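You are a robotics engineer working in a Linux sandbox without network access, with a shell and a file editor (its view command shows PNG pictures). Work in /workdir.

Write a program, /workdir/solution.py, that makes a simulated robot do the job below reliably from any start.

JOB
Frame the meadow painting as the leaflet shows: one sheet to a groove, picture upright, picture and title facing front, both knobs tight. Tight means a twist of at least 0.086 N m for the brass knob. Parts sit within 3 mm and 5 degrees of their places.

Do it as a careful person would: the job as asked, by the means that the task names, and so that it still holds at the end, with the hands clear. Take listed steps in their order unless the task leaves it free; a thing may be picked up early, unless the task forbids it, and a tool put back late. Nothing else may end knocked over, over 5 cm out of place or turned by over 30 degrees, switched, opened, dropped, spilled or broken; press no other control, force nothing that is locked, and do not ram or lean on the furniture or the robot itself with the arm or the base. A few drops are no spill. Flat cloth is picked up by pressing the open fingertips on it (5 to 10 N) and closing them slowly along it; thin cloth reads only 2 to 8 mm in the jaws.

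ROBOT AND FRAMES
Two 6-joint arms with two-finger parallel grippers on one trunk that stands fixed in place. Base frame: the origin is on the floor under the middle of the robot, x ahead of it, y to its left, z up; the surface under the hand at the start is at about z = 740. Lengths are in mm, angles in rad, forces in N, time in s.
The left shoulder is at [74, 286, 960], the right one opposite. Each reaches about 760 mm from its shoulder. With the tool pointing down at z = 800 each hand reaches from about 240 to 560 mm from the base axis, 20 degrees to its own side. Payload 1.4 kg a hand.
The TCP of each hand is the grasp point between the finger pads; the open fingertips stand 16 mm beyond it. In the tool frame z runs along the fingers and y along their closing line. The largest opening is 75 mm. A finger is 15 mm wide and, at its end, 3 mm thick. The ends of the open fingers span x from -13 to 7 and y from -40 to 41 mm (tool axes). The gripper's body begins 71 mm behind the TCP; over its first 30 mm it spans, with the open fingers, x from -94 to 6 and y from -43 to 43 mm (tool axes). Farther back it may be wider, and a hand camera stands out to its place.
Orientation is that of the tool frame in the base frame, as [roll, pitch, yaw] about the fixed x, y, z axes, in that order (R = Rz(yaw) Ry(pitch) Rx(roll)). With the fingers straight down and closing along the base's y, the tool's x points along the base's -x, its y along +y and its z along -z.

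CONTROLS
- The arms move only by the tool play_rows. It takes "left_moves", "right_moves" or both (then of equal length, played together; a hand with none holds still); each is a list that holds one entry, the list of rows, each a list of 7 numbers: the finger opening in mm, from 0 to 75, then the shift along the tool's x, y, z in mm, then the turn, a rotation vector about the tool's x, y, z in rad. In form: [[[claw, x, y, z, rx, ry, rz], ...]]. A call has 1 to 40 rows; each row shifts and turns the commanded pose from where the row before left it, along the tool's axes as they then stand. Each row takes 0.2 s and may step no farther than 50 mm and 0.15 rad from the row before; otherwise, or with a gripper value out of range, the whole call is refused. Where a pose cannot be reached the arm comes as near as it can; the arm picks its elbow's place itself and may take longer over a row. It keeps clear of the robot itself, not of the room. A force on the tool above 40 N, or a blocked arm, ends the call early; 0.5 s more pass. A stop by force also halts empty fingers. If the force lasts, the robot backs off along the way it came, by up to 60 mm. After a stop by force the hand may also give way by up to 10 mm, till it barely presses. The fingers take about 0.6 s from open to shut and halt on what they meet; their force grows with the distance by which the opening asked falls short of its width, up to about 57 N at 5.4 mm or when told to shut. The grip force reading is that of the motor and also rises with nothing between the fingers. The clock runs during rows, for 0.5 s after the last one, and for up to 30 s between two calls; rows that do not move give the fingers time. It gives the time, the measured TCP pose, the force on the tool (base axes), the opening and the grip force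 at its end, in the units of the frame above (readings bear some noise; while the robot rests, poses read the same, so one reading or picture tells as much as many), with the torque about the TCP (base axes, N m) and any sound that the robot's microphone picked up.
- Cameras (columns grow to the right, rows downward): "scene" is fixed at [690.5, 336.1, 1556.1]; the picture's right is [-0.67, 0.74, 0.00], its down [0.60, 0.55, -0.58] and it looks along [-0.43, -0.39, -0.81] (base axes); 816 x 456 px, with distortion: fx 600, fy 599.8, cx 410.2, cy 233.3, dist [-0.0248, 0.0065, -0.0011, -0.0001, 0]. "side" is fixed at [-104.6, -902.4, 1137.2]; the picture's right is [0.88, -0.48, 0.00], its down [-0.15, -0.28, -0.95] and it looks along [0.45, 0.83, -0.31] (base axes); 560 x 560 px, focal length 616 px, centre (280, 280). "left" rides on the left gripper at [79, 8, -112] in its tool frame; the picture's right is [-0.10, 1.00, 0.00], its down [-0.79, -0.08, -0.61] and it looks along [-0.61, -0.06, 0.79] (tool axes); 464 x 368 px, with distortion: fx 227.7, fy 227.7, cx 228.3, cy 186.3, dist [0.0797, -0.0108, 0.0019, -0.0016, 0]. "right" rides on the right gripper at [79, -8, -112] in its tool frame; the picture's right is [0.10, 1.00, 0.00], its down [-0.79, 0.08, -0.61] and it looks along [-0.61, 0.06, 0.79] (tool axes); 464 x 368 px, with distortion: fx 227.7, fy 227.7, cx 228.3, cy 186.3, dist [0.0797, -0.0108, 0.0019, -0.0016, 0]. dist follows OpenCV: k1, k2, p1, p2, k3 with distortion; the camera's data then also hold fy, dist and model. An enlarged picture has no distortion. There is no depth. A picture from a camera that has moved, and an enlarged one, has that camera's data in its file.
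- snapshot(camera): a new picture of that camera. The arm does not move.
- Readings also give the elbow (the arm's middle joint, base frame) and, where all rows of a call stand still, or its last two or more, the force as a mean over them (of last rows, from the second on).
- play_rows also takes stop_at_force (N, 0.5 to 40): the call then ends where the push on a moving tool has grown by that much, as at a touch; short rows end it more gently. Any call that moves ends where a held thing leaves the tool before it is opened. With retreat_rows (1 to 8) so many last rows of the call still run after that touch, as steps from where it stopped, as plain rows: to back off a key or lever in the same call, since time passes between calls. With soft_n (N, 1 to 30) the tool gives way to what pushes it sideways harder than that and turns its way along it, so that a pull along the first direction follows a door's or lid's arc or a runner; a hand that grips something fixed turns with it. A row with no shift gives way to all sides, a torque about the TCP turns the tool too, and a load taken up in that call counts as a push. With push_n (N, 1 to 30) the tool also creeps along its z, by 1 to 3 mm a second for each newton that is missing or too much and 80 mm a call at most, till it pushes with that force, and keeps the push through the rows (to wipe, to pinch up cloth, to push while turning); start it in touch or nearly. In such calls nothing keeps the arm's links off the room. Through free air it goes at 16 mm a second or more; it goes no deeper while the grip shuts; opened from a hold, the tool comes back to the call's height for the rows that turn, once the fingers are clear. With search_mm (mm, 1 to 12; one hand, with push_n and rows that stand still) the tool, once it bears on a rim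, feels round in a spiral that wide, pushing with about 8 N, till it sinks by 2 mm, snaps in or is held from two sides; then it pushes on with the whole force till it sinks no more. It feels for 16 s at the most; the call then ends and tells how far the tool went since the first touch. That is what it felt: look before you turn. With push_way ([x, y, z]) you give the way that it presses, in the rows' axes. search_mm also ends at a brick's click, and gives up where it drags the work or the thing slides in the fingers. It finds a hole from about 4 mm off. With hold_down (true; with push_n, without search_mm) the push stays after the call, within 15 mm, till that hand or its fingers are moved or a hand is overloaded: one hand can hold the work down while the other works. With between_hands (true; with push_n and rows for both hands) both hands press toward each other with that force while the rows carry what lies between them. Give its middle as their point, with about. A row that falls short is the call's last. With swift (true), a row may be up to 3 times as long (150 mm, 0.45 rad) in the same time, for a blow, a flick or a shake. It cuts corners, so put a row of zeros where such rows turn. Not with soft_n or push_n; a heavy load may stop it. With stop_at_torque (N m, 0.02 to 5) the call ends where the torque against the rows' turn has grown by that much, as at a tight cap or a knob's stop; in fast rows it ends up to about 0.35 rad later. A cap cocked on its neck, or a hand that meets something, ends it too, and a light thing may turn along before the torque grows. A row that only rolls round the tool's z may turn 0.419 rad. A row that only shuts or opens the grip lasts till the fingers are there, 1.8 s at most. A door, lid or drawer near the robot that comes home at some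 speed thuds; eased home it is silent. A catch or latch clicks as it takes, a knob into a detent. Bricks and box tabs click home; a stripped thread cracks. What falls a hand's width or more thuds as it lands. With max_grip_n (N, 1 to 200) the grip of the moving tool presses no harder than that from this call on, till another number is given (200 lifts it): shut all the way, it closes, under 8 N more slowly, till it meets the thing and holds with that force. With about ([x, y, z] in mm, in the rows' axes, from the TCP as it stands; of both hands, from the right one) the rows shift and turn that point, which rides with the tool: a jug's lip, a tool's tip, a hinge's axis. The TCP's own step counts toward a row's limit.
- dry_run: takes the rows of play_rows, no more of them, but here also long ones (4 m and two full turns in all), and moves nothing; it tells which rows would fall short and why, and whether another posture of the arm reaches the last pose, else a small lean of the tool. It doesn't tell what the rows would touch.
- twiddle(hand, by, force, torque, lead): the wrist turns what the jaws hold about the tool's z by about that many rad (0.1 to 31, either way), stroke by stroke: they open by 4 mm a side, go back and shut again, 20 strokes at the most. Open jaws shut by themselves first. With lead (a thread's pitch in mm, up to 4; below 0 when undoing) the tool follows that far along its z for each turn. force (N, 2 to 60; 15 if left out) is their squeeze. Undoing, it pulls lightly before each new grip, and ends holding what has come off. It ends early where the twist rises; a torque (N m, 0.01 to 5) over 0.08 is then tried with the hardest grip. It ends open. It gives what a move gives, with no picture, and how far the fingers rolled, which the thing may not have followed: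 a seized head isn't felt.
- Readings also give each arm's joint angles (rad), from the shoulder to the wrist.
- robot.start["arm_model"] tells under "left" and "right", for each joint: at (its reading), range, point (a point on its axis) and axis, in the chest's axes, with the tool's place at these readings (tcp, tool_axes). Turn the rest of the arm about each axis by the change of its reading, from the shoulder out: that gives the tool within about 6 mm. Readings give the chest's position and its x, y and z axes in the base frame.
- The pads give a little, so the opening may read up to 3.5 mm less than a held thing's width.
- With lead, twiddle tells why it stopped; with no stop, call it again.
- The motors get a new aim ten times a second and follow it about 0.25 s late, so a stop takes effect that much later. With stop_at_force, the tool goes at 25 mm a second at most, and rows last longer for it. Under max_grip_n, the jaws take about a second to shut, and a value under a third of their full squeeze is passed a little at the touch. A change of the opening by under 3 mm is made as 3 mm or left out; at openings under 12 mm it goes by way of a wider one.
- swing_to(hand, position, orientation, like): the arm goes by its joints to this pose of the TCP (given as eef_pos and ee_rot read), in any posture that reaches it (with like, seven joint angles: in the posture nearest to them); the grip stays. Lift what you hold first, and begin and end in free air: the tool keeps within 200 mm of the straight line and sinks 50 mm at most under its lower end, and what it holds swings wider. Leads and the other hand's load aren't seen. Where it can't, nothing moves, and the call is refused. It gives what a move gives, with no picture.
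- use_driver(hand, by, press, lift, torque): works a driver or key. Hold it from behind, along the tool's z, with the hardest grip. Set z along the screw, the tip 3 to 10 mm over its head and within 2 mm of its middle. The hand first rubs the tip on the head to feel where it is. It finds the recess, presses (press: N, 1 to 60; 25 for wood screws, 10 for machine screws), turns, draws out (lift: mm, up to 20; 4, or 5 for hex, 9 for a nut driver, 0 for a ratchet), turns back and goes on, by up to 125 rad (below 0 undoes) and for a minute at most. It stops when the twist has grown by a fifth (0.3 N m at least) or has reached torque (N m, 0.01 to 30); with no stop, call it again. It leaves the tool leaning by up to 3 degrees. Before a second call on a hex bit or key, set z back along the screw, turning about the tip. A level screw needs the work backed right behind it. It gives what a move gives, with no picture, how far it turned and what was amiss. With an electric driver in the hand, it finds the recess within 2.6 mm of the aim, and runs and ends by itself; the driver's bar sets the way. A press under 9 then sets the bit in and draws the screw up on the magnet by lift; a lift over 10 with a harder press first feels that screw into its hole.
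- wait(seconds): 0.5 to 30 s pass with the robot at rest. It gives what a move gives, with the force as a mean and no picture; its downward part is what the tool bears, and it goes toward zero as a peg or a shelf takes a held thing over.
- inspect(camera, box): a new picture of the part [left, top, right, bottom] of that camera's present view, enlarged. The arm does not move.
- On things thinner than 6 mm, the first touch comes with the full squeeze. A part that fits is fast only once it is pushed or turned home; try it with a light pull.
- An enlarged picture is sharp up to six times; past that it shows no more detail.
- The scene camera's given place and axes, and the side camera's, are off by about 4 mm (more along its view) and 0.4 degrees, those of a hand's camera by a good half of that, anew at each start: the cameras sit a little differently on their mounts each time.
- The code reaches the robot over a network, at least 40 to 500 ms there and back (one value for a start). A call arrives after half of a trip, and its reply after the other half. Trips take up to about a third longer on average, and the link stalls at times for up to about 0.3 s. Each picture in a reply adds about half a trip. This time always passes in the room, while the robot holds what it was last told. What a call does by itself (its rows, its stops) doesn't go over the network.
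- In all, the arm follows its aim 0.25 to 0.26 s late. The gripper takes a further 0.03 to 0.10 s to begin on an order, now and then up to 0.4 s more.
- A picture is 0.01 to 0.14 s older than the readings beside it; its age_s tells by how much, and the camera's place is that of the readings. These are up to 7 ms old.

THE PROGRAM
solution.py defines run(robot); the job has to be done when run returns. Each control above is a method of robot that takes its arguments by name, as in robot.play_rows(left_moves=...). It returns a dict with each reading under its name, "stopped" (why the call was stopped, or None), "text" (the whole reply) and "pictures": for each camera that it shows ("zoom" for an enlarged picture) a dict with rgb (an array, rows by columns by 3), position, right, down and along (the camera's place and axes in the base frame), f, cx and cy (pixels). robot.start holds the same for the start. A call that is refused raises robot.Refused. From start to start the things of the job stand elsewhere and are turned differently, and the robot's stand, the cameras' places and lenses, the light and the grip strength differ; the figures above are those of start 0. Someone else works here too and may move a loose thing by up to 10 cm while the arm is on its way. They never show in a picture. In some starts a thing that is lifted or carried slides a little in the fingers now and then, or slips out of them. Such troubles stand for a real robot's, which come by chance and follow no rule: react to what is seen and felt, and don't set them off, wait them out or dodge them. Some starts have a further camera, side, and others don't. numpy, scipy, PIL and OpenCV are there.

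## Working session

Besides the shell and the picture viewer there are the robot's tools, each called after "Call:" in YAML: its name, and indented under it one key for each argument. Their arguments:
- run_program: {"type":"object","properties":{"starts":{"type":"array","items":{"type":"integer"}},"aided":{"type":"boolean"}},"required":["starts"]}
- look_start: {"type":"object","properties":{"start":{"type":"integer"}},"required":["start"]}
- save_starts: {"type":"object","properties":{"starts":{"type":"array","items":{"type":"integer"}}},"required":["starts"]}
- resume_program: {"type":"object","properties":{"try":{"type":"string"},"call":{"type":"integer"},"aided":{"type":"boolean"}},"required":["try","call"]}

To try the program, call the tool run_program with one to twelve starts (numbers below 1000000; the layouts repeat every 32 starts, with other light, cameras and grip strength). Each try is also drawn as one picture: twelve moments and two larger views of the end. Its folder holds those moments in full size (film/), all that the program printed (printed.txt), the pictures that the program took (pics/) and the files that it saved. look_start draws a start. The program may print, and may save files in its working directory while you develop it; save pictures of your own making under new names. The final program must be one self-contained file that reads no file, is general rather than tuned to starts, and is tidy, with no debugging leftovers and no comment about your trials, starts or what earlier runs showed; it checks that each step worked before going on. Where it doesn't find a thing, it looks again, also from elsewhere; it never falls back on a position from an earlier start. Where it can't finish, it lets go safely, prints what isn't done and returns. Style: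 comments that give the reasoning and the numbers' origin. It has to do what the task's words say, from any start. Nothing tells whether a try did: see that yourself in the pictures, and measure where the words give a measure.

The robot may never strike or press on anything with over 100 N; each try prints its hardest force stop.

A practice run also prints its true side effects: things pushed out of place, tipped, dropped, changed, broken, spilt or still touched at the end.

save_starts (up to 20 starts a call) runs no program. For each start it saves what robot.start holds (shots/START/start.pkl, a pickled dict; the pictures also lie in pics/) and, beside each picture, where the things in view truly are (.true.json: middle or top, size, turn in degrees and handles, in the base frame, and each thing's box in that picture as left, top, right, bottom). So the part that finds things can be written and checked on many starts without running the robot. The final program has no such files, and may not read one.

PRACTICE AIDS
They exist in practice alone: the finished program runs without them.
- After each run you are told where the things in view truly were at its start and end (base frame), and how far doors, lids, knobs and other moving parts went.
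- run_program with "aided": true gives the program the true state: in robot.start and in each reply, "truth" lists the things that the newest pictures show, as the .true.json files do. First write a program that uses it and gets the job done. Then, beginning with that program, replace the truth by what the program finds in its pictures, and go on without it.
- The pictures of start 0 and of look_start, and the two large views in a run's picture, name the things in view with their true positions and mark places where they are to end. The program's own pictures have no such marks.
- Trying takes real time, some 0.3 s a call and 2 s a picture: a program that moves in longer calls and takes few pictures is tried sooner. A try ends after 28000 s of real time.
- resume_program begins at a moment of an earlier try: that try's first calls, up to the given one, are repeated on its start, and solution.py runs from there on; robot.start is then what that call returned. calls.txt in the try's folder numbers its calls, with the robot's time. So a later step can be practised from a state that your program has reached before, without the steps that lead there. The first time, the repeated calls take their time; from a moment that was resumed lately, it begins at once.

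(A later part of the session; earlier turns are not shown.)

```bash
cd /workdir && cat dev/src/c_vision.py dev/src/d_kin.py
```

```text
# ---------------------------------------------------------------------------
# Seeing: the edges of the shapes are fitted to the edges in the pictures
# ---------------------------------------------------------------------------

def camera_pose(data):
    axes = np.c_[data["right"], data["down"], data["along"]]
    return frame(Rotation.from_matrix(axes).as_matrix(), data["position"])


class Picture:
    """One picture, freed of distortion, with its edges sorted by direction."""

    BINS = 12

    def __init__(self, data):
        rgb = np.ascontiguousarray(data["rgb"])
        # OpenCV counts from the middle of the first pixel, the cameras from its corner.
        self.f, self.middle = data["f"], np.array([data["cx"], data["cy"]]) - 0.5
        if "dist" in data:
            def matrix(fy):
                return np.array([[self.f, 0, self.middle[0]], [0, fy, self.middle[1]], [0, 0, 1]])
            maps = cv2.initUndistortRectifyMap(matrix(data["fy"]), np.asarray(data["dist"], float), None,
                                               matrix(self.f), rgb.shape[1::-1], cv2.CV_32FC1)
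            rgb = cv2.remap(rgb, *maps, cv2.INTER_CUBIC, borderMode=cv2.BORDER_REPLICATE)
        self.rgb, self.size, self.pose = rgb, np.array(rgb.shape[1::-1]), camera_pose(data)
        # The root of the brightness gives edges in the shade the same weight as those in the light.
        self.tone = cv2.GaussianBlur(np.sqrt(rgb.astype(np.float32) * 255), (0, 0), 0.8)
        self._distances = None

    def pixels(self, points):
        return self.middle + self.f * points[..., :2] / np.maximum(points[..., 2:], 1.0)

    def rays(self, pixels):
        flat = (np.asarray(pixels, float) - self.middle) / self.f
        return np.concatenate([flat, np.ones_like(flat[..., :1])], axis=-1)

    def shows(self, pixels, border=3):
        return np.all((pixels >= border) & (pixels <= self.size - 1 - border), axis=-1)

    def sample(self, image, pixels):
        pixels = pixels.astype(np.float32)
        return cv2.remap(image, pixels[..., 0], pixels[..., 1], cv2.INTER_LINEAR, borderMode=cv2.BORDER_REPLICATE)

    def distances(self):
        """For each direction of the normal, every pixel's distance from the next such edge."""
        if self._distances is None:
            smooth = cv2.GaussianBlur(self.tone, (0, 0), 0.7)
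            gx, gy = (cv2.Sobel(smooth, cv2.CV_32F, *d) for d in ((1, 0), (0, 1)))
            xx, yy, xy = (gx * gx).sum(2), (gy * gy).sum(2), (gx * gy).sum(2)
            angle = 0.5 * np.arctan2(2 * xy, xx - yy)
            strength = np.sqrt(xx + yy) / 8
            floor = max(EDGE_FLOOR, 2.5 * float(np.median(strength)))
            dx, dy = ((strength * f(angle) * 50).astype(np.int16) for f in (np.cos, np.sin))
            found = cv2.Canny(dx, dy, floor * 50, floor * 100, L2gradient=True) > 0
            maps = []
            for k in range(self.BINS):
                alike = np.cos(2 * (angle - k * np.pi / self.BINS)) > np.cos(2 * 16 * DEG)
                far = cv2.distanceTransform((~(found & alike)).astype(np.uint8), cv2.DIST_L2, 3)
                maps.append(np.pad(np.minimum(far, 255), 1, constant_values=255))
            self._distances = np.array(maps, np.float32)
        return self._distances


EDGE_FLOOR = 1.6  # tone per pixel; the wood's grain stays under it


def place(poses, chain):
    """A chain is a list of poses and names of poses, each given in the frame of the one before."""
    pose = np.eye(4)
    for link in chain:
        pose = pose @ (poses[link] if isinstance(link, str) else link)
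    return pose


class View:
    """A picture, the chain of its camera, the bodies to fit (name: shape, chain) and those that only hide."""

    def __init__(self, picture, camera, bodies, screens=()):
        self.picture, self.camera, self.bodies, self.screens = picture, camera, bodies, list(screens)

    def trace(self, poses, spacing):
        """Pick points on all edges that this view should show."""
        picture, camera = self.picture, place(poses, self.camera)
        blockers = [(shape, inv(place(poses, chain)) @ camera, grow)
                    for group, grow in ((self.bodies.values(), -0.15), (self.screens, 0.6)) for shape, chain in group]
        self.points, names, normals = {}, [], []
        for name, (shape, chain) in self.bodies.items():
            to_camera = inv(camera) @ place(poses, chain)
            edges = shape.outline(inv(to_camera)[:3, 3])
            ends = carry(to_camera, edges)
            ahead = ends[..., 2].min(axis=1) > 15
            edges, way = edges[ahead], np.diff(picture.pixels(ends[ahead]), axis=1)[:, 0]
            length = np.linalg.norm(way, axis=1)
            counts = np.where(length < 1.5, 0, np.clip(np.round(length / spacing), 1, 400)).astype(int)
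            index = np.repeat(np.arange(len(edges)), counts)
            part = np.concatenate([(np.arange(n) + 0.5) / max(n, 1) for n in counts] + [[]])[:, None]
            points = edges[index, 0] * (1 - part) + edges[index, 1] * part
            inside = picture.shows(picture.pixels(carry(to_camera, points)))
            points, index = points[inside], index[inside]
            seen, clear = carry(to_camera, points), np.ones(len(points), bool)
            for blocker, to_body, grow in blockers:
                clear[clear] = ~blocker.hides(carry(to_body, seen[clear]), to_body[:3, 3], grow)
            self.points[name] = points[clear]
            names += [name] * int(clear.sum())
            normals.append(unit(way[index[clear]])[:, ::-1] * (1, -1))
        self.names, self.normals = np.array(names), np.concatenate(normals)

    def project(self, poses):
        to_camera = inv(place(poses, self.camera))
        return self.picture.pixels(np.concatenate(
            [carry(to_camera @ place(poses, chain), self.points[name]) for name, (_, chain) in self.bodies.items()]))

    def match(self, pixels, reach):
        """Offset along the normal from each point to the most fitting edge, and that edge's weight."""
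        if not len(pixels):
            return np.zeros(0), np.zeros(0)
        steps = np.arange(-2 * reach - 2, 2 * reach + 2.1, 0.5)
        across = pixels[:, None] + steps[:, None] * self.normals[:, None]
        along = self.normals[:, None, ::-1] * (1, -1)
        tone = np.mean([self.picture.sample(self.picture.tone, across + t * along) for t in (-2, -1, 0, 1, 2)], axis=0)
        slope = np.linalg.norm(tone[:, 2:] - tone[:, :-2], axis=2)
        before, at, after = slope[:, :-2], slope[:, 1:-1], slope[:, 2:]
        steps = steps[2:-2]
        worth = at ** 2 / (at ** 2 + (2 * EDGE_FLOOR) ** 2)
        score = np.where((at >= before) & (at > after), worth * at ** 0.25, 0) * np.exp(-0.5 * (steps / reach) ** 2)
        row, best = np.arange(len(pixels)), score.argmax(axis=1)
        bend = np.minimum(before - 2 * at + after, -1e-6)[row, best]
        offset = steps[best] + 0.5 * np.clip(0.5 * (before - after)[row, best] / bend, -1, 1)
        return offset, np.where(score[row, best] > 0, worth[row, best], 0)


class Fit:
    """Finds the free poses at which the views' bodies lie on the pictures' edges.

    `free` gives for each such pose the square root of its covariance, so that
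    the unknowns z count in standard deviations and |z|^2 is their prior.
    """

    def __init__(self, poses, free, views):
        self.prior, self.views = poses, views
        self.free = {name: root[:, np.abs(root).any(axis=0)] for name, root in free.items()}
        ends = np.cumsum([0] + [root.shape[1] for root in self.free.values()])
        self.slots = {name: slice(a, b) for name, a, b in zip(self.free, ends, ends[1:])}
        self.z = np.zeros(ends[-1])
        self.covariance = np.eye(ends[-1])
        self.support, self.count = {}, {}

    def poses(self, z=None):
        z = self.z if z is None else z
        return {**self.prior, **{name: self.prior[name] @ twist(root @ z[self.slots[name]])
                                 for name, root in self.free.items()}}

    def __getitem__(self, name):
        return self.poses()[name]

    def linearise(self, spacing):
        """Pixels of all edge points, and their derivatives by z."""
        poses = self.poses()
        nudged = [self.poses(self.z + 1e-3 * step) for step in np.eye(len(self.z))]
        found = []
        for view in self.views:
            view.trace(poses, spacing)
            pixels = view.project(poses)
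            found.append((pixels, np.stack([(view.project(p) - pixels) / 1e-3 for p in nudged], axis=2)))
        return found

    def search(self, samples=3000):
        """Anneal a swarm of guesses from the prior down to about two pixels."""
        random, found = np.random.default_rng(0), self.linearise(5)
        total = sum(len(pixels) for pixels, _ in found)
        if total < 6:
            return self
        picks = [random.random(len(pixels)) < 260 / total for pixels, _ in found]
        rates = np.concatenate([rate[pick] for (_, rate), pick in zip(found, picks)])
        _, sizes, modes = np.linalg.svd(rates.reshape(-1, len(self.z)) / np.sqrt(len(rates)), full_matrices=False)

        def scores(swarm, width):
            total = np.zeros(len(swarm))
            for view, (pixels, rate), pick in zip(self.views, found, picks):
                normals, (w, h) = view.normals[pick], view.picture.size
                bins = np.round(np.arctan2(normals[:, 1], normals[:, 0]) / np.pi * Picture.BINS).astype(int)
                u, v = (np.clip(pixels[pick, k] + 1.5 + (swarm - self.z) @ rate[pick, k].T, 0, limit + 1).astype(int)
                        for k, limit in ((0, w), (1, h)))
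                far = view.picture.distances()[bins % Picture.BINS, v, u]
                # A point that has left the picture speaks neither for nor against the guess.
                total += np.where(far == 255, 0.2, 1 / (1 + (far / width) ** 2)).sum(axis=1)
            return total / len(rates) - 0.004 * (swarm ** 2).sum(axis=1)

        swarm = np.r_[[self.z], self.z + 1.2 * random.standard_normal((3 * samples, len(self.z)))]
        width = max(2.0, sizes[0] / 7)
        for left in range(int(np.log(width / 1.5) / np.log(1.45)) + 2, -1, -1):
            ranked = swarm[np.argsort(-scores(swarm, width))]
            # Guesses that are nearly alike count once, so that rival solutions stay alive.
            cells = np.round(ranked[:samples // 2] @ modes.T * sizes / (2 * width))
            best = ranked[np.sort(np.unique(cells, axis=0, return_index=True)[1])[:8 + 8 * left]]
            stride = np.minimum(0.6, width / np.maximum(sizes, 1e-6))
            noise = random.standard_normal((samples, len(sizes))) * stride * random.uniform(0.2, 1.2, (samples, 1))
            swarm = np.r_[best, best[random.integers(len(best), size=samples)] + noise @ modes]
            width = max(1.5, width / 1.45)
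        self.z = best[0]
        return self

    def refine(self, reaches=(3, 2, 1.5, 1.2)):
        """Robust Gauss-Newton steps on the distances from the points to the nearest edges."""
        for reach in reaches:
            found = self.linearise(6)
            rate = np.concatenate([np.einsum("nk,nkd->nd", v.normals, r) for v, (_, r) in zip(self.views, found)])
            offset, worth = np.concatenate([v.match(p, reach) for v, (p, _) in zip(self.views, found)], axis=1)
            step = np.zeros(len(self.z))
            for _ in range(6):
                weight = worth / (1 + ((offset - rate @ step) / (0.5 * reach)) ** 2) ** 2
                information = np.eye(len(step)) + rate.T @ (rate * weight[:, None])
                step = np.linalg.solve(information, rate.T @ (weight * offset) - self.z)
            self.z = self.z + step
        self.covariance = np.linalg.inv(information)
        names = np.concatenate([view.names for view in self.views])
        met = (np.abs(offset - rate @ step) < 1.0) & (worth > 0.3)
        for name in {name for view in self.views for name in view.bodies}:
            self.count[name] = int(met[names == name].sum())
            self.support[name] = self.count[name] / max(1, int((names == name).sum()))
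        return self

    def solve(self):
        return self.search().refine()

    def root(self, name):
        """Square root of the covariance that is left for a free pose."""
        slot = self.slots[name]
        return self.free[name] @ np.linalg.cholesky(self.covariance[slot, slot])


# ---------------------------------------------------------------------------
# The arms: where the readings put a hand, and where it truly is
# ---------------------------------------------------------------------------

HANDS = ["left", "right"]
JOINTS = [0, 1, 3, 4, 5, 6]  # the readings list seven joints; the third is a dummy
LEVERS = np.array([450, 450, 350, 220, 180, 120])  # mm that the hand sweeps for a radian of each joint
MASSES = np.array([0, 1.3, 1.0, 0.45, 0.4, 0.8])  # kg of each link; only the pattern of the sag rests on them

# What parts the true hand from its readings, as typical value and spread. The rows: the joints' zero (rad), their
# sag (rad per N m), their play (rad), the place of the arm's base, and the place of the camera on the hand.
FLAWS = np.array([np.array([0, 0, 0, 2, 0, 0]) * DEG, np.array([0, 0.04, 0.04, 0.3, 0.5, 0]) * DEG,
                  np.array([0, 0, 0, 0.18, 0.15, 0.1]) * DEG, [10, 0, 0, 0, -0.9 * DEG, 0], np.zeros(6)])
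FLAW_SPREAD = np.array([np.array([1, 1, 1, 2, 1.7, 2.5]) * DEG, np.array([0, 0.03, 0.05, 0.12, 0.4, 0]) * DEG,
                        np.array([0, 0, 0, 0.05, 0.1, 0.1]) * DEG, np.diag(spread((8, 4, 3), (0.3, 0.5, 0.1))),
                        np.diag(spread(2, 0.25))])


def wrap(angle):
    return (angle + np.pi) % (2 * np.pi) - np.pi


@functools.lru_cache(maxsize=None)
def hand_balls(opening):
    """Balls (x, y, z, radius) that fill the hand; the radii hold a margin that grows away from the fingertips."""
    balls = []
    for z in (14.5, 10, 5, 0, -6, -13, -21, -30, -40, -51, -63):
        far, thick = (np.interp(-z, -FINGER[:, 0], FINGER[:, k]) for k in (1, 2))
        half = thick / 2
        for x in np.linspace(6 - half, far + half, int((6 - far) / (thick + 5)) + 2):
            balls += [(x, side * (opening / 2 + half), z, half + 0.8 + (14.5 - z) / 25) for side in (-1, 1)]
    balls += [(x, y, -78.5, 21) for x in (-82, -57, -32, -7) for y in (-29, -10, 10, 29)] + [(-84, 0, -100, 21)]
    balls += [(-44, 0, z, 36) for z in (-110, -140, -170)] + [(x, 0, -122, 17) for x in (0, 22, 44, 66)]
    return np.array(balls + [(88, y, -125, 25) for y in (-10, 10)])


class Arm:
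    """A turret, three joints in one upright plane, and a yaw and a roll joint whose axes meet."""

    def __init__(self, start, hand):
        model = start["arm_model"][hand]
        chest = frame(np.array(start["chest axes"]).T, start["chest position"])
        self.hand = hand
        self.at, self.range = np.array(model["at"])[JOINTS], np.array(model["range"])[JOINTS]
        self.points = carry(chest, np.array(model["point"])[JOINTS])
        self.axes = unit(np.array(model["axis"])[JOINTS] @ chest[:3, :3].T)
        self.tool = chest @ frame(Rotation.from_matrix(np.array(model["tool_axes"]).T).as_matrix(), model["tcp"])
        self.outward = np.cross(self.axes[1], Z)
        self.wrist = self.points[5] + self.axes[5] * ((self.points[4] - self.points[5]) @ self.axes[5])
        self.screws = frame(np.cross(np.eye(3), self.axes[:, None]), np.cross(self.points, self.axes))
        self.screws[:, 3, 3] = 0
        self.weights = np.r_[(self.points[:4] + self.points[1:5]) / 2, carry(self.tool, [(-44, 0, -166), (-30, 0, -90)])]
        # Balls that fill the links: number of the link, middle, radius.
        yaw_motor = self.points[4] + 15 * unit(self.points[4] - self.wrist)
        self.limbs = ([(k, self.points[k] + part * (self.points[k + 1] - self.points[k]), 55)
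                       for k in (1, 2) for part in (0, 0.25, 0.5, 0.75)] + [(2, self.points[3], 48), (3, yaw_motor, 48)])
        self.flaws = FLAWS
        self.slack = np.eye(4)  # what the last picture showed of the true pose beyond the flaws
        self.aim = self.reading(start)  # the commanded pose, from which the rows count
        self.joints = self.goal = self.inverse(self.aim)[0]  # as read and as last asked for
        self.trim = np.zeros(3)  # added to the command, against the joints' softness and friction
        self.eye = inv(self.aim) @ camera_pose(start["pictures"][hand])
        self.claw = self.opening = min(75, round(start[hand + "_gripper_width"]))  # as commanded and as read

    def reading(self, reply):
        return frame(Rotation.from_euler("xyz", reply[self.hand + "_ee_rot"]).as_matrix(), reply[self.hand + "_eef_pos"])

    def links(self, joints):
        """How each link has moved from the model's own posture."""
        angle = (joints - self.at)[..., None, None]
        links = np.eye(4) + np.sin(angle) * self.screws + (1 - np.cos(angle)) * (self.screws @ self.screws)
        for k in range(1, 6):
            links[..., k, :, :] = links[..., k - 1, :, :] @ links[..., k, :, :]
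        return links

    def forward(self, joints):
        """The tool's pose as it would be read."""
        return self.links(joints)[..., 5, :, :] @ self.tool

    def inverse(self, poses):
        """Joint angles (elbow up) for a stack of poses as read; NaN where a pose is out of reach."""
        moved = np.reshape(poses, (-1, 4, 4)) @ inv(self.tool)
        base, normal, yaw, roll = self.points[0], self.axes[1], self.axes[4], self.axes[5]
        wrist = moved[:, :3, :3] @ self.wrist + moved[:, :3, 3] - base
        swing = np.arctan2(wrist @ normal, wrist @ self.outward)
        back = rot(-swing[:, None] * Z)
        rest = back @ moved[:, :3, :3]

        def flat(vector):  # in the arm's plane, a joint's turn is a product of complex numbers
            return vector @ Z + 1j * (vector @ self.outward)

        straight = np.cross(yaw, normal) * np.sign(np.cross(yaw, normal) @ roll)
        aside = np.cross(yaw, straight)
        lean_out = np.arcsin(np.clip(rest @ roll @ aside, -1, 1)) - np.arcsin(roll @ aside)
        pitch = np.angle(flat(rest @ roll) / flat(straight))
        upper, lower, palm = (flat(b - a) for a, b in zip(self.points[1:4], [*self.points[2:4], self.wrist]))
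        reach = flat(np.einsum("nij,nj->ni", back, wrist)) - flat(self.points[1] - base) - palm * np.exp(1j * pitch)
        cosine = (np.abs(reach) ** 2 - abs(upper) ** 2 - abs(lower) ** 2) / (2 * abs(upper) * abs(lower))
        elbow = np.arccos(np.where(np.abs(cosine) < 1, cosine, np.nan)) - np.angle(lower / upper)
        shoulder = wrap(np.angle(reach) - np.angle(upper + lower * np.exp(1j * np.nan_to_num(elbow))))
        rest = rotvec(rot(-lean_out[:, None] * yaw) @ rot(-pitch[:, None] * normal) @ rest)
        turns = np.c_[swing * np.sign(self.axes[0, 2]), shoulder, elbow, pitch - shoulder - elbow, lean_out,
                      rest @ roll]
        middle = self.range.mean(axis=1)
        return middle + wrap(self.at + turns - middle)

    def room(self, joints):
        """How far (rad) the joints are from their nearest end; below 0 if past it or out of reach."""
        # A straight elbow and a wrist yawed all the way are singular, so these ends count as nearer.
        low, high = self.range[:, 0] + (0, 0, 0.45, 0, 0.15, 0), self.range[:, 1] - (0, 0, 0, 0, 0.15, 0)
        return np.nan_to_num(np.minimum(joints - low, high - joints).min(axis=-1), nan=-1.0)

    def bend(self, joints, flaws):
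        """By how much the true joints differ from their readings."""
        links = self.links(joints)
        points, weights = (np.einsum("...kij,kj->...ki", links[..., :3, :3], p) + links[..., :3, 3]
                           for p in (self.points, self.weights))
        axes = np.einsum("...kij,kj->...ki", links[..., :3, :3], self.axes)
        beyond = np.triu(np.ones((6, 6))) * MASSES
        moments = (beyond @ weights - beyond.sum(axis=1)[:, None] * points) / 1000
        torque = (np.cross(moments, -9.81 * Z) * axes).sum(axis=-1)
        return flaws[0] + flaws[1] * torque + flaws[2] * np.tanh(torque / 0.15)

    def stand(self, flaws):
        base = shift(*self.points[0])
        return base @ twist(flaws[3]) @ inv(base)

    def model(self, joints, flaws):
        """The tool's true pose, if the arm has these flaws."""
        return self.stand(flaws) @ self.forward(joints + self.bend(joints, flaws))

    def pose(self, joints=None):
        return self.slack @ self.model(self.joints if joints is None else joints, self.flaws)

    def camera(self):
        """The camera's true pose in the tool's frame."""
        return self.eye @ twist(self.flaws[4])

    def solve(self, poses):
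        """The joint readings at which the tool truly has these poses."""
        bent = self.inverse(inv(self.slack @ self.stand(self.flaws)) @ poses)
        joints = bent - self.bend(bent, self.flaws)
        return bent - self.bend(joints, self.flaws)

    def balls(self, joints, tool_balls):
        """Middles, for each posture, and radii of the balls on the links and on the tool."""
        links = self.stand(self.flaws) @ self.links(joints + self.bend(joints, self.flaws))
        limbs = np.stack([links[:, k, :3, :3] @ middle + links[:, k, :3, 3] for k, middle, _ in self.limbs], axis=1)
        middles = np.concatenate([limbs, carry(self.slack @ links[:, 5] @ self.tool, tool_balls[:, :3])], axis=1)
        return middles, np.r_[[radius for _, _, radius in self.limbs], tool_balls[:, 3]]
```

```bash
cd /workdir && cat dev/src/e_grasps.py dev/src/f_bench.py
```

```text
# ---------------------------------------------------------------------------
# How each part may be held, and where it belongs
# ---------------------------------------------------------------------------

class Grasps:
    """Poses of the tool in a part's frame, with the width between the pads and a cost for being awkward."""

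    def __init__(self, tools=(), widths=(), costs=(), fits=()):
        self.tools, self.widths = np.reshape(tools, (-1, 4, 4)), np.reshape(widths, -1)
        self.costs, self.fits = np.reshape(costs, -1), np.reshape(fits, -1).astype(bool)

    def __getitem__(self, pick):
        return Grasps(self.tools[pick], self.widths[pick], self.costs[pick], self.fits[pick])

    def add(self, spots, closing, width, tilts, toward=-Z, cost=0.0, fits=True):
        """The fingertips reach as far as the spots. Flat pads let the tool tilt only about their closing line.

        `fits` tells whether the part can be put in its place from such a hold, or only be carried.
        """
        for spot, sign, tilt in itertools.product(np.array(spots, float), (1, -1), tilts):
            along = rot(closing * tilt * DEG) @ toward
            axes = np.c_[np.cross(sign * closing, along), sign * closing, along]
            pad, tips = axes @ (-2, 0, 9), np.array([(-6, 0, 16), (6, 0, 16)]) @ axes.T
            tool = frame(axes, spot - pad + toward * (pad @ toward - (tips @ toward).max()))
            self.tools, self.widths = np.r_[self.tools, [tool]], np.r_[self.widths, width]
            self.costs = np.r_[self.costs, cost + abs(tilt) / 60 + np.linalg.norm(spot[:2]) / 100]
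            self.fits = np.r_[self.fits, fits]
        return self


TILTS = range(-60, 61, 10)
SHEET_HOLD = 14.0  # so deep the fingers reach over a sheet's upper edge


def post_grasps():
    grasps = Grasps()
    for closing, width, across in ((X, 32, Y), (Y, 20, X)):
        grasps.add([(0, 3, POST_HEIGHT - 26)], closing, width, TILTS, cost=0.3 * closing[1])
        for side, z in itertools.product((-1, 1), (50, 90, 130)):
            grasps.add([(0, 3, z) + 9 * side * across], closing, width, range(-45, 46, 15), side * across, cost=1.0)
    return grasps


def rail_grasps():
    grasps = Grasps().add([(0, y, 7) for y in (-25, 0, 25)], X, 32, range(-40, 41, 10))
    for side in (-1, 1):
        # For a rail on its side: from that side, at an end, where the tenon is not in the way.
        grasps.add([(3 * side, y, 10) for y in (-43, 43)], Z, 20, range(-45, 46, 15), -side * X, fits=False)
    return grasps


def title_grasps():
    # By its ends; tilted away from the plate's side, the hand would stand in the frame.
    grasps = Grasps().add([(0, 0, 2.5)], Y, 68, range(-70, -34, 5))
    grasps.add([(1, 0, 1)], Y, 68, range(-30, 41, 15), fits=False)
    for side in (-1, 1):
        grasps.add([(-5 * side, 0, 6.5)], Y, 68, range(-30, 31, 15), -side * X, fits=False)
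    return grasps


def knob_grasps():
    grasps = Grasps()
    for angle in range(0, 180, 15):
        grasps.add([(0, 0, 2)], rot(Z * angle * DEG) @ X, 18, range(-30, 31, 10))
    return grasps


GRASPS = {
    # One finger goes into a mortise, the other round the foot's end.
    "foot": Grasps().add([(FRAME_X, side * 82.7, -9) for side in (-1, 1)], Y, 24.6, range(-40, 41, 10)),
    "bottom rail": rail_grasps(), "title block": title_grasps(),
    "top rail": Grasps().add([(0, y, 4) for y in (-45, -22, 0, 22, 45)], X, 32, TILTS),
    **dict.fromkeys(POSTS, post_grasps()), **dict.fromkeys(KNOBS, knob_grasps()),
    **dict.fromkeys(SHEETS, Grasps().add([(0, y, SHEET_HEIGHT - SHEET_HOLD) for y in (-42, -22, 0, 22, 42)], X, 2,
                                         range(-80, 81, 10)))}

SMALL = KNOBS + ["title block"]  # too small for two hands
BOARD_SPOTS = [(-62, 80, 0), (-50, 20, 0), (0, 30, 0), (-20, -40, 0)]  # on the board, clear of its slots

FLIP = turn(Z, 180)
TOP_Z = POST_HEIGHT + TOP_HEIGHT
# Each part's place in the foot's frame. The first upright and the first knob go to the right.
SEATS = {POSTS[0]: shift(FRAME_X, -POST_Y), POSTS[1]: shift(FRAME_X, POST_Y) @ FLIP, "bottom rail": shift(FRAME_X),
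         **{name: shift(FRAME_X + (1.5 - k) * GROOVE_PITCH, 0, RAIL_FLOOR) for k, name in enumerate(SHEETS)},
         "top rail": shift(FRAME_X, 0, POST_HEIGHT),
         KNOBS[0]: shift(FRAME_X, -POST_Y, TOP_Z), KNOBS[1]: shift(FRAME_X, POST_Y, TOP_Z), "title block": shift(-29)}
# How far a part slides into its seat: the length of the tenon, the groove or the stud.
DEPTHS = {**dict.fromkeys(POSTS, 16.0), **dict.fromkeys(SHEETS, POST_HEIGHT - RAIL_FLOOR), "bottom rail": 10.0,
          "top rail": STUD_HEIGHT, **dict.fromkeys(KNOBS, STUD_HEIGHT - TOP_HEIGHT), "title block": 10.0}

# The hand does not fit between the uprights, so it leans to the front with the bottom rail, which rolls over
# its front edge into the slot when it is let go.
RAIL_ROLL = 38.0


def releases(name):
    """The poses in the foot's frame at which the hand may let go of a part."""
    seat = SEATS[name]
    if name in SHEETS:
        # The fingers are thicker than the gap to the next sheet; the groove guides the sheet the rest of the way.
        return [shift(z=SHEET_HOLD + 2.5) @ seat]
    if name == "bottom rail":
        seat = seat @ shift(-17.5, 0, 0.5) @ turn(Y, -RAIL_ROLL) @ shift(16)
    return [seat, seat @ FLIP] if name.endswith("rail") else [seat]


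def hover(name, release):
    """The pose from which a part goes down to that release, 12 mm clear of what it goes into."""
    return shift(z=max(SEATS[name][2, 3] + DEPTHS[name] - release[2, 3], 0) + 12) @ release


def open_width(name, width):
    """The opening on the way to and from a part: 3 mm a side in the foot's mortise, else up to 7."""
    return np.minimum(width + (7 if name == "foot" else 14), 75)


# ---------------------------------------------------------------------------
# What is known of the bench, and planning on it
# ---------------------------------------------------------------------------

BACK_OFF = 32.0  # the hand comes to a part, and leaves it, by this far along its fingers
LIFT = 32.0  # enough to draw any part out of its slot
GOOD = 0.45  # an ease from which on a move has all the room that it needs
BEADS = {name: shape.beads() for name, shape in SHAPES.items()}


class Trouble(Exception):
    """A step did not go as planned."""


class Bench:
    """Each thing's pose is kept in the frame of its holder: the table (None), another thing or a hand."""

    def __init__(self, start):
        self.arms = {hand: Arm(start, hand) for hand in HANDS}
        self.poses, self.holder = {}, {}
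        self.margin = 12.0  # kept from everything on the way
        self.random = np.random.default_rng(0)

    def imagine(self):
        """A copy in which things can be moved for trial."""
        other = copy.copy(self)
        other.poses, other.holder = dict(self.poses), dict(self.holder)
        return other

    def chain(self, name):
        return [] if name is None else self.chain(self.holder.get(name)) + [name]

    def pose(self, name):
        first, *rest = self.chain(name)
        return (self.arms[first].pose() if first in HANDS else self.poses[first]) @ place(self.poses, rest)

    def put(self, name, pose, holder=None):
        self.poses[name], self.holder[name] = pose, holder

    def things(self, holder):
        return [name for name in self.holder if self.holder[name] == holder]

    def other(self, arm):
        return self.arms[HANDS[arm.hand == HANDS[0]]]

    # Keeping clear -----------------------------------------------------------

    def tool_balls(self, arm):
        """The balls of the hand and of what it holds."""
        balls = [hand_balls(arm.opening)]
        for name in self.things(arm.hand):
            balls.append(np.c_[carry(self.poses[name], BEADS[name]), np.zeros(len(BEADS[name]))])
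        return np.concatenate(balls)

    def company(self, arm, postures=None):
        """The balls of an arm as it stands, or at these postures, for the other arm to keep off."""
        middles, radii = arm.balls(arm.joints[None] if postures is None else postures, self.tool_balls(arm))
        return middles.reshape(-1, 3), np.tile(radii, len(middles))

    def clearance(self, arm, joints, tool_balls, ignore=(), company=None):
        """For each posture, the least distance from the things, from the arm's own links and from the company."""
        middles, radii = arm.balls(joints, tool_balls)
        outer, tool = slice(6, None), slice(len(arm.limbs), None)  # the first six balls stay high above the bench
        gaps = [SURROUNDINGS.gap(middles[:, outer]) - radii[outer]]
        for name in self.holder:
            if name not in ignore and self.chain(name)[0] not in HANDS:
                gaps.append(SHAPES[name].gap(carry(inv(self.pose(name)), middles[:, outer])) - radii[outer])
        gaps += [np.linalg.norm(middles[:, tool] - middles[:, k, None], axis=2) - radii[tool] - radii[k] for k in range(6)]
        if company is not None:
            between = cdist(middles.reshape(-1, 3), company[0]) - company[1]
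            gaps.append(between.min(axis=1).reshape(len(joints), -1) - radii)
        return np.min([gap.min(axis=1) for gap in gaps], axis=0)

    def path(self, arm, goal):
        """Postures from the present one to the goal, with free straight ways between them: a lazy road map."""
        balls, company = self.tool_balls(arm), self.company(self.other(arm))
        ends = np.array([arm.joints, goal])
        tight = self.clearance(arm, ends, balls, company=company)
        if not tight[1] > -1:
            return None

        def free(a, b):
            way = np.linspace(a, b, int(np.linalg.norm((a - b) * LEVERS) / 10) + 3)
            # At its ends the way is closer to things than the margin, and has to draw away from them.
            need = np.minimum((tight - 1.5 + 0.12 * cdist(way * LEVERS, ends * LEVERS)).min(axis=1), self.margin)
            return all((self.clearance(arm, way[k::3], balls, company=company) > need[k::3]).all() for k in (1, 0, 2))

        if free(*ends):
            return ends
        for count in (150, 400, 1000):
            nodes = np.r_[ends, self.stops(arm, ends, count)]
            nodes = nodes[np.r_[True, True, self.clearance(arm, nodes[2:], balls, company=company) > self.margin]]
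            # The power makes short, likely free edges cheaper than long ones.
            lengths, known = cdist(nodes * LEVERS, nodes * LEVERS) ** 1.4, set()
            for _ in range(count):
                before = dijkstra(lengths, indices=0, return_predecessors=True)[1]
                if before[1] < 0:
                    break
                route = [1]
                while route[0] != 0:
                    route.insert(0, before[route[0]])
                for a, b in zip(route, route[1:]):
                    if (a, b) not in known and not free(nodes[a], nodes[b]):
                        lengths[a, b] = lengths[b, a] = 0
                        break
                    known.add((a, b))
                else:
                    for k in range(len(route) - 2, 0, -1):
                        if free(nodes[route[k - 1]], nodes[route[k + 1]]):
                            del route[k]
                    return nodes[route]
        return None

    def stops(self, arm, ends, count):
        """Postures to pass through: some above and beside the ends, some scattered about the line between them."""
        near = frame(np.tile(np.eye(3), (count, 1, 1)), self.random.normal((0, 0, 50), 40, (count, 3)))
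        near = arm.solve(near @ arm.pose(ends)[self.random.integers(2, size=count)])
        wide = ends[0] + self.random.random((2 * count, 1)) * (ends[1] - ends[0])
        wide += self.random.normal(0, 0.45, wide.shape) * self.random.random((2 * count, 1))
        stops = np.r_[near[:count // 3], wide]
        return stops[arm.room(stops) > 0.05][:count]

    # Choosing holds ----------------------------------------------------------

    def ease(self, arm, name, pose, lifts, grasps):
        """How well each grasp does for a part at that pose: 1 with room to spare, below 0 not at all.

        The hand has to get there along its fingers, and to reach the part as raised by each of the lifts.
        """
        tools = pose @ grasps.tools
        steps = [tools @ shift(z=-BACK_OFF * part) for part in (0, 0.5, 1)] + [shift(z=z) @ tools for z in lifts]
        joints = arm.solve(np.concatenate(steps)).reshape(len(steps), -1, 6)
        ease = np.minimum(arm.room(joints).min(axis=0) / 0.2 - 0.15, 1)
        for width in np.unique(grasps.widths[ease > 0]):
            pick = (ease > 0) & (grasps.widths == width)
            gap = self.clearance(arm, joints[:, pick].reshape(-1, 6), hand_balls(open_width(name, width)), [name])
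            # Fingertips come within two or three millimetres of a top or a neighbour in most holds.
            ease[pick] = np.minimum(ease[pick], 0.5 + gap.reshape(len(steps), -1).min(axis=0) / 2)
        return ease

    def taking(self, arm, name, pose=None, grasps=None):
        return self.ease(arm, name, self.pose(name) if pose is None else pose, [LIFT], grasps or GRASPS[name])

    def fitting(self, arm, name, grasps=None):
        """Ease of each grasp (columns) for putting the part in its place at each of its releases (rows)."""
        grasps, eases = grasps or GRASPS[name], []
        for release in releases(name):
            rise = hover(name, release)[2, 3] - release[2, 3]
            ease = self.ease(arm, name, self.pose("foot") @ release, [rise / 2, rise], grasps)
            eases.append(np.where(grasps.fits, ease, -1))
        return np.array(eases)

    def best_hold(self, name, pose=None):
        """Ease, arm and grasp with which one hand takes the part and puts it in its place."""
        return self.choose(name, {arm: np.minimum(self.taking(arm, name, pose), self.fitting(arm, name).max(axis=0))
                                  for arm in self.arms.values()})

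    def choose(self, name, eases):
        grasps = GRASPS[name]
        arm = max(eases, key=lambda arm: merit(eases[arm], grasps).max())
        best = merit(eases[arm], grasps).argmax()
        return eases[arm][best], arm, grasps[best]

    def meeting(self, name, giver, holds, eases):
        """Plan a hand-over from one of these holds: its ease, the hold, the other hand's grasp, the part's pose."""
        taker, grasps, best = self.other(giver), GRASPS[name], (-1, None, None, None)
        fitting = self.fitting(taker, name).max(axis=0)
        pairs = np.add.outer(merit(eases, holds), merit(fitting, grasps))
        order = zip(*np.unravel_index(np.argsort(-pairs, axis=None), pairs.shape))
        apart_enough = ((a, b) for a, b in order if min(eases[a], fitting[b]) > 0 and hands_gap(name, holds[a], grasps[b]) > 6)
        for a, b in itertools.islice(apart_enough, 12):
            ease, pose = self.mid_air(name, giver, holds[a], grasps[b])
            best = max(best, (min(ease, eases[a], fitting[b]), holds[a], grasps[b], pose), key=lambda plan: plan[0])
            if best[0] > GOOD:
                break
        return best

    def mid_air(self, name, giver, hold, grasp, count=4000):
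        """Ease and pose of a place for the part, between the arms and above the things, where both holds are in reach."""
        taker, middle = self.other(giver), (hold.tools[0, :3, 3] + grasp.tools[0, :3, 3]) / 2
        turns = Rotation.random(count, random_state=self.random).as_matrix()
        poses = frame(turns, self.random.uniform((270, -130, 960), (450, 130, 1130), (count, 3)) - turns @ middle)
        joints = [np.array([arm.solve(poses @ held.tools[0] @ shift(z=-back)) for back in (0, BACK_OFF)])
                  for arm, held in ((giver, hold), (taker, grasp))]
        room = np.minimum(giver.room(joints[0]), taker.room(joints[1])).min(axis=0)
        beads = np.c_[carry(inv(hold.tools[0]), BEADS[name]), np.zeros(len(BEADS[name]))]
        wide = [hand_balls(open_width(name, held.widths[0])) for held in (hold, grasp)]
        for k in np.argsort(-room)[:30]:
            if room[k] < 0.05:
                break
            limbs, radii = giver.balls(joints[0][:1, k], wide[0][:0])
            theirs, sizes = taker.balls(joints[1][:1, k], wide[1][:0])
            gaps = [self.clearance(giver, joints[0][:, k], np.r_[wide[0], beads], [name], (theirs[0], sizes)),
                    self.clearance(taker, joints[1][:, k], wide[1], [name], (limbs[0], radii))]
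            if np.min(gaps) > 20:
                return room[k] / 0.2 - 0.15, poses[k]
        return -1, None

    def stopover(self, name, arm, holds, eases):
        """Plan to stand the part on the table so that it can be taken anew: ease, the hold, the part's pose."""
        known = [carry(self.pose(base), SHAPES[base].corners)[:, :2] for base in ("foot", "board", "rack")]
        # Only the table between these three is known to be there.
        rim, best = ConvexHull(np.concatenate(known)).equations, (-1, None, None)
        stand = TABLE_Z + (DEPTHS[name] if name in ("title block", "bottom rail") else 0)
        spots = self.random.uniform(self.pose("foot")[:2, 3] - 300, self.pose("foot")[:2, 3] + 300, (4000, 2))
        spots = spots[(spots @ rim[:, :2].T + rim[:, 2]).max(axis=1) < 0]
        tops = [(x, y, self.pose("board")[2, 3] + stand - TABLE_Z) for x, y, _ in carry(self.pose("board"), BOARD_SPOTS)]
        for x, y, z in [(x, y, stand) for x, y in spots[:250]] + tops * 8:
            pose = level(x, y, z, self.random.uniform(-180, 180))
            beads = carry(shift(z=12) @ pose, BEADS[name])
            if min(SHAPES[thing].gap(carry(inv(self.pose(thing)), beads)).min()
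                   for thing in self.holder if thing != name) < 10:
                continue
            setting = np.minimum(eases, self.taking(arm, name, pose, holds))
            pick = merit(setting, holds).argmax()
            if setting[pick] > max(best[0], 0):
                best = max(best, (min(setting[pick], self.best_hold(name, pose)[0]), holds[pick], pose), key=lambda plan: plan[0])
                if best[0] > GOOD:
                    break
        return best

    def first_hold(self, name):
        """Ease, arm and grasp to take a part with: straight to its place if that is easy, else by way of a change of grip."""
        plans = [self.best_hold(name)]
        taking = {arm: self.taking(arm, name) for arm in self.arms.values()}
        for change in (self.meeting, self.stopover)[name in SMALL:2 if name not in POSTS + SHEETS else 1]:
            for arm in sorted(taking, key=lambda arm: -taking[arm].max()):
                if max(plan[0] for plan in plans) < GOOD and taking[arm].max() > 0:
                    ease, hold = change(name, arm, GRASPS[name], taking[arm])[:2]
                    # A change of grip is a risk of its own.
                    plans.append((ease - 0.15 * (ease < GOOD), arm, hold))
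        return max(plans, key=lambda plan: plan[0])

    # Choosing where to look from ---------------------------------------------

    def lookouts(self, arm, target, distances, company, count=3000):
        """Free postures, with the camera's place, at which the target shows above the fingers in the picture."""
        draw = self.random.uniform
        up, around = np.arcsin(draw(0.3, 1, count)), draw(0, 2 * np.pi, count)
        sight = -np.c_[np.cos(up) * np.cos(around), np.cos(up) * np.sin(around), np.sin(up)]
        ray = unit(np.c_[draw(-0.3, 0.3, count), draw(-0.45, -0.25, count), np.ones(count)])
        onto = unit(np.cross(ray, sight)) * np.arccos((ray * sight).sum(axis=1))[:, None]
        eyes = target - sight * draw(*distances, (count, 1))
        joints = arm.solve(frame(rot(sight * draw(-np.pi, np.pi, (count, 1))) @ rot(onto), eyes) @ inv(arm.camera()))
        keep = arm.room(joints) > 0.08
        keep[keep] = self.clearance(arm, joints[keep], self.tool_balls(arm), company=company) > self.margin + 8
        return joints[keep], eyes[keep]

    def screens(self, arm):
        """All that may hide something from this arm's camera: name, shape and pose."""
        found = {name: (SHAPES[name], self.pose(name)) for name in self.holder if name != "clear pane"}
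        return {**found, **{each.hand: (hand_shape(round(each.opening)), each.pose()) for each in self.arms.values()}}


def merit(eases, grasps):
    return np.minimum(eases, 0.7) - 0.12 * grasps.costs - 10 * (eases <= 0)


def hands_gap(name, hold, grasp):
    """Distance between two hands on one part, also while one of them comes or leaves with its fingers open."""
    balls = [hand_balls(open_width(name, held.widths[0])) for held in (hold, grasp)]
    gaps = []
    for backs in ((0, 0), (0, BACK_OFF), (BACK_OFF, 0)):
        a, b = (carry(held.tools[0] @ shift(z=-back), its[:, :3]) for held, back, its in zip((hold, grasp), backs, balls))
        gaps.append((cdist(a, b) - balls[0][:, 3:] - balls[1][:, 3]).min())
        if gaps[-1] < 0:
            break
    return min(gaps)
```

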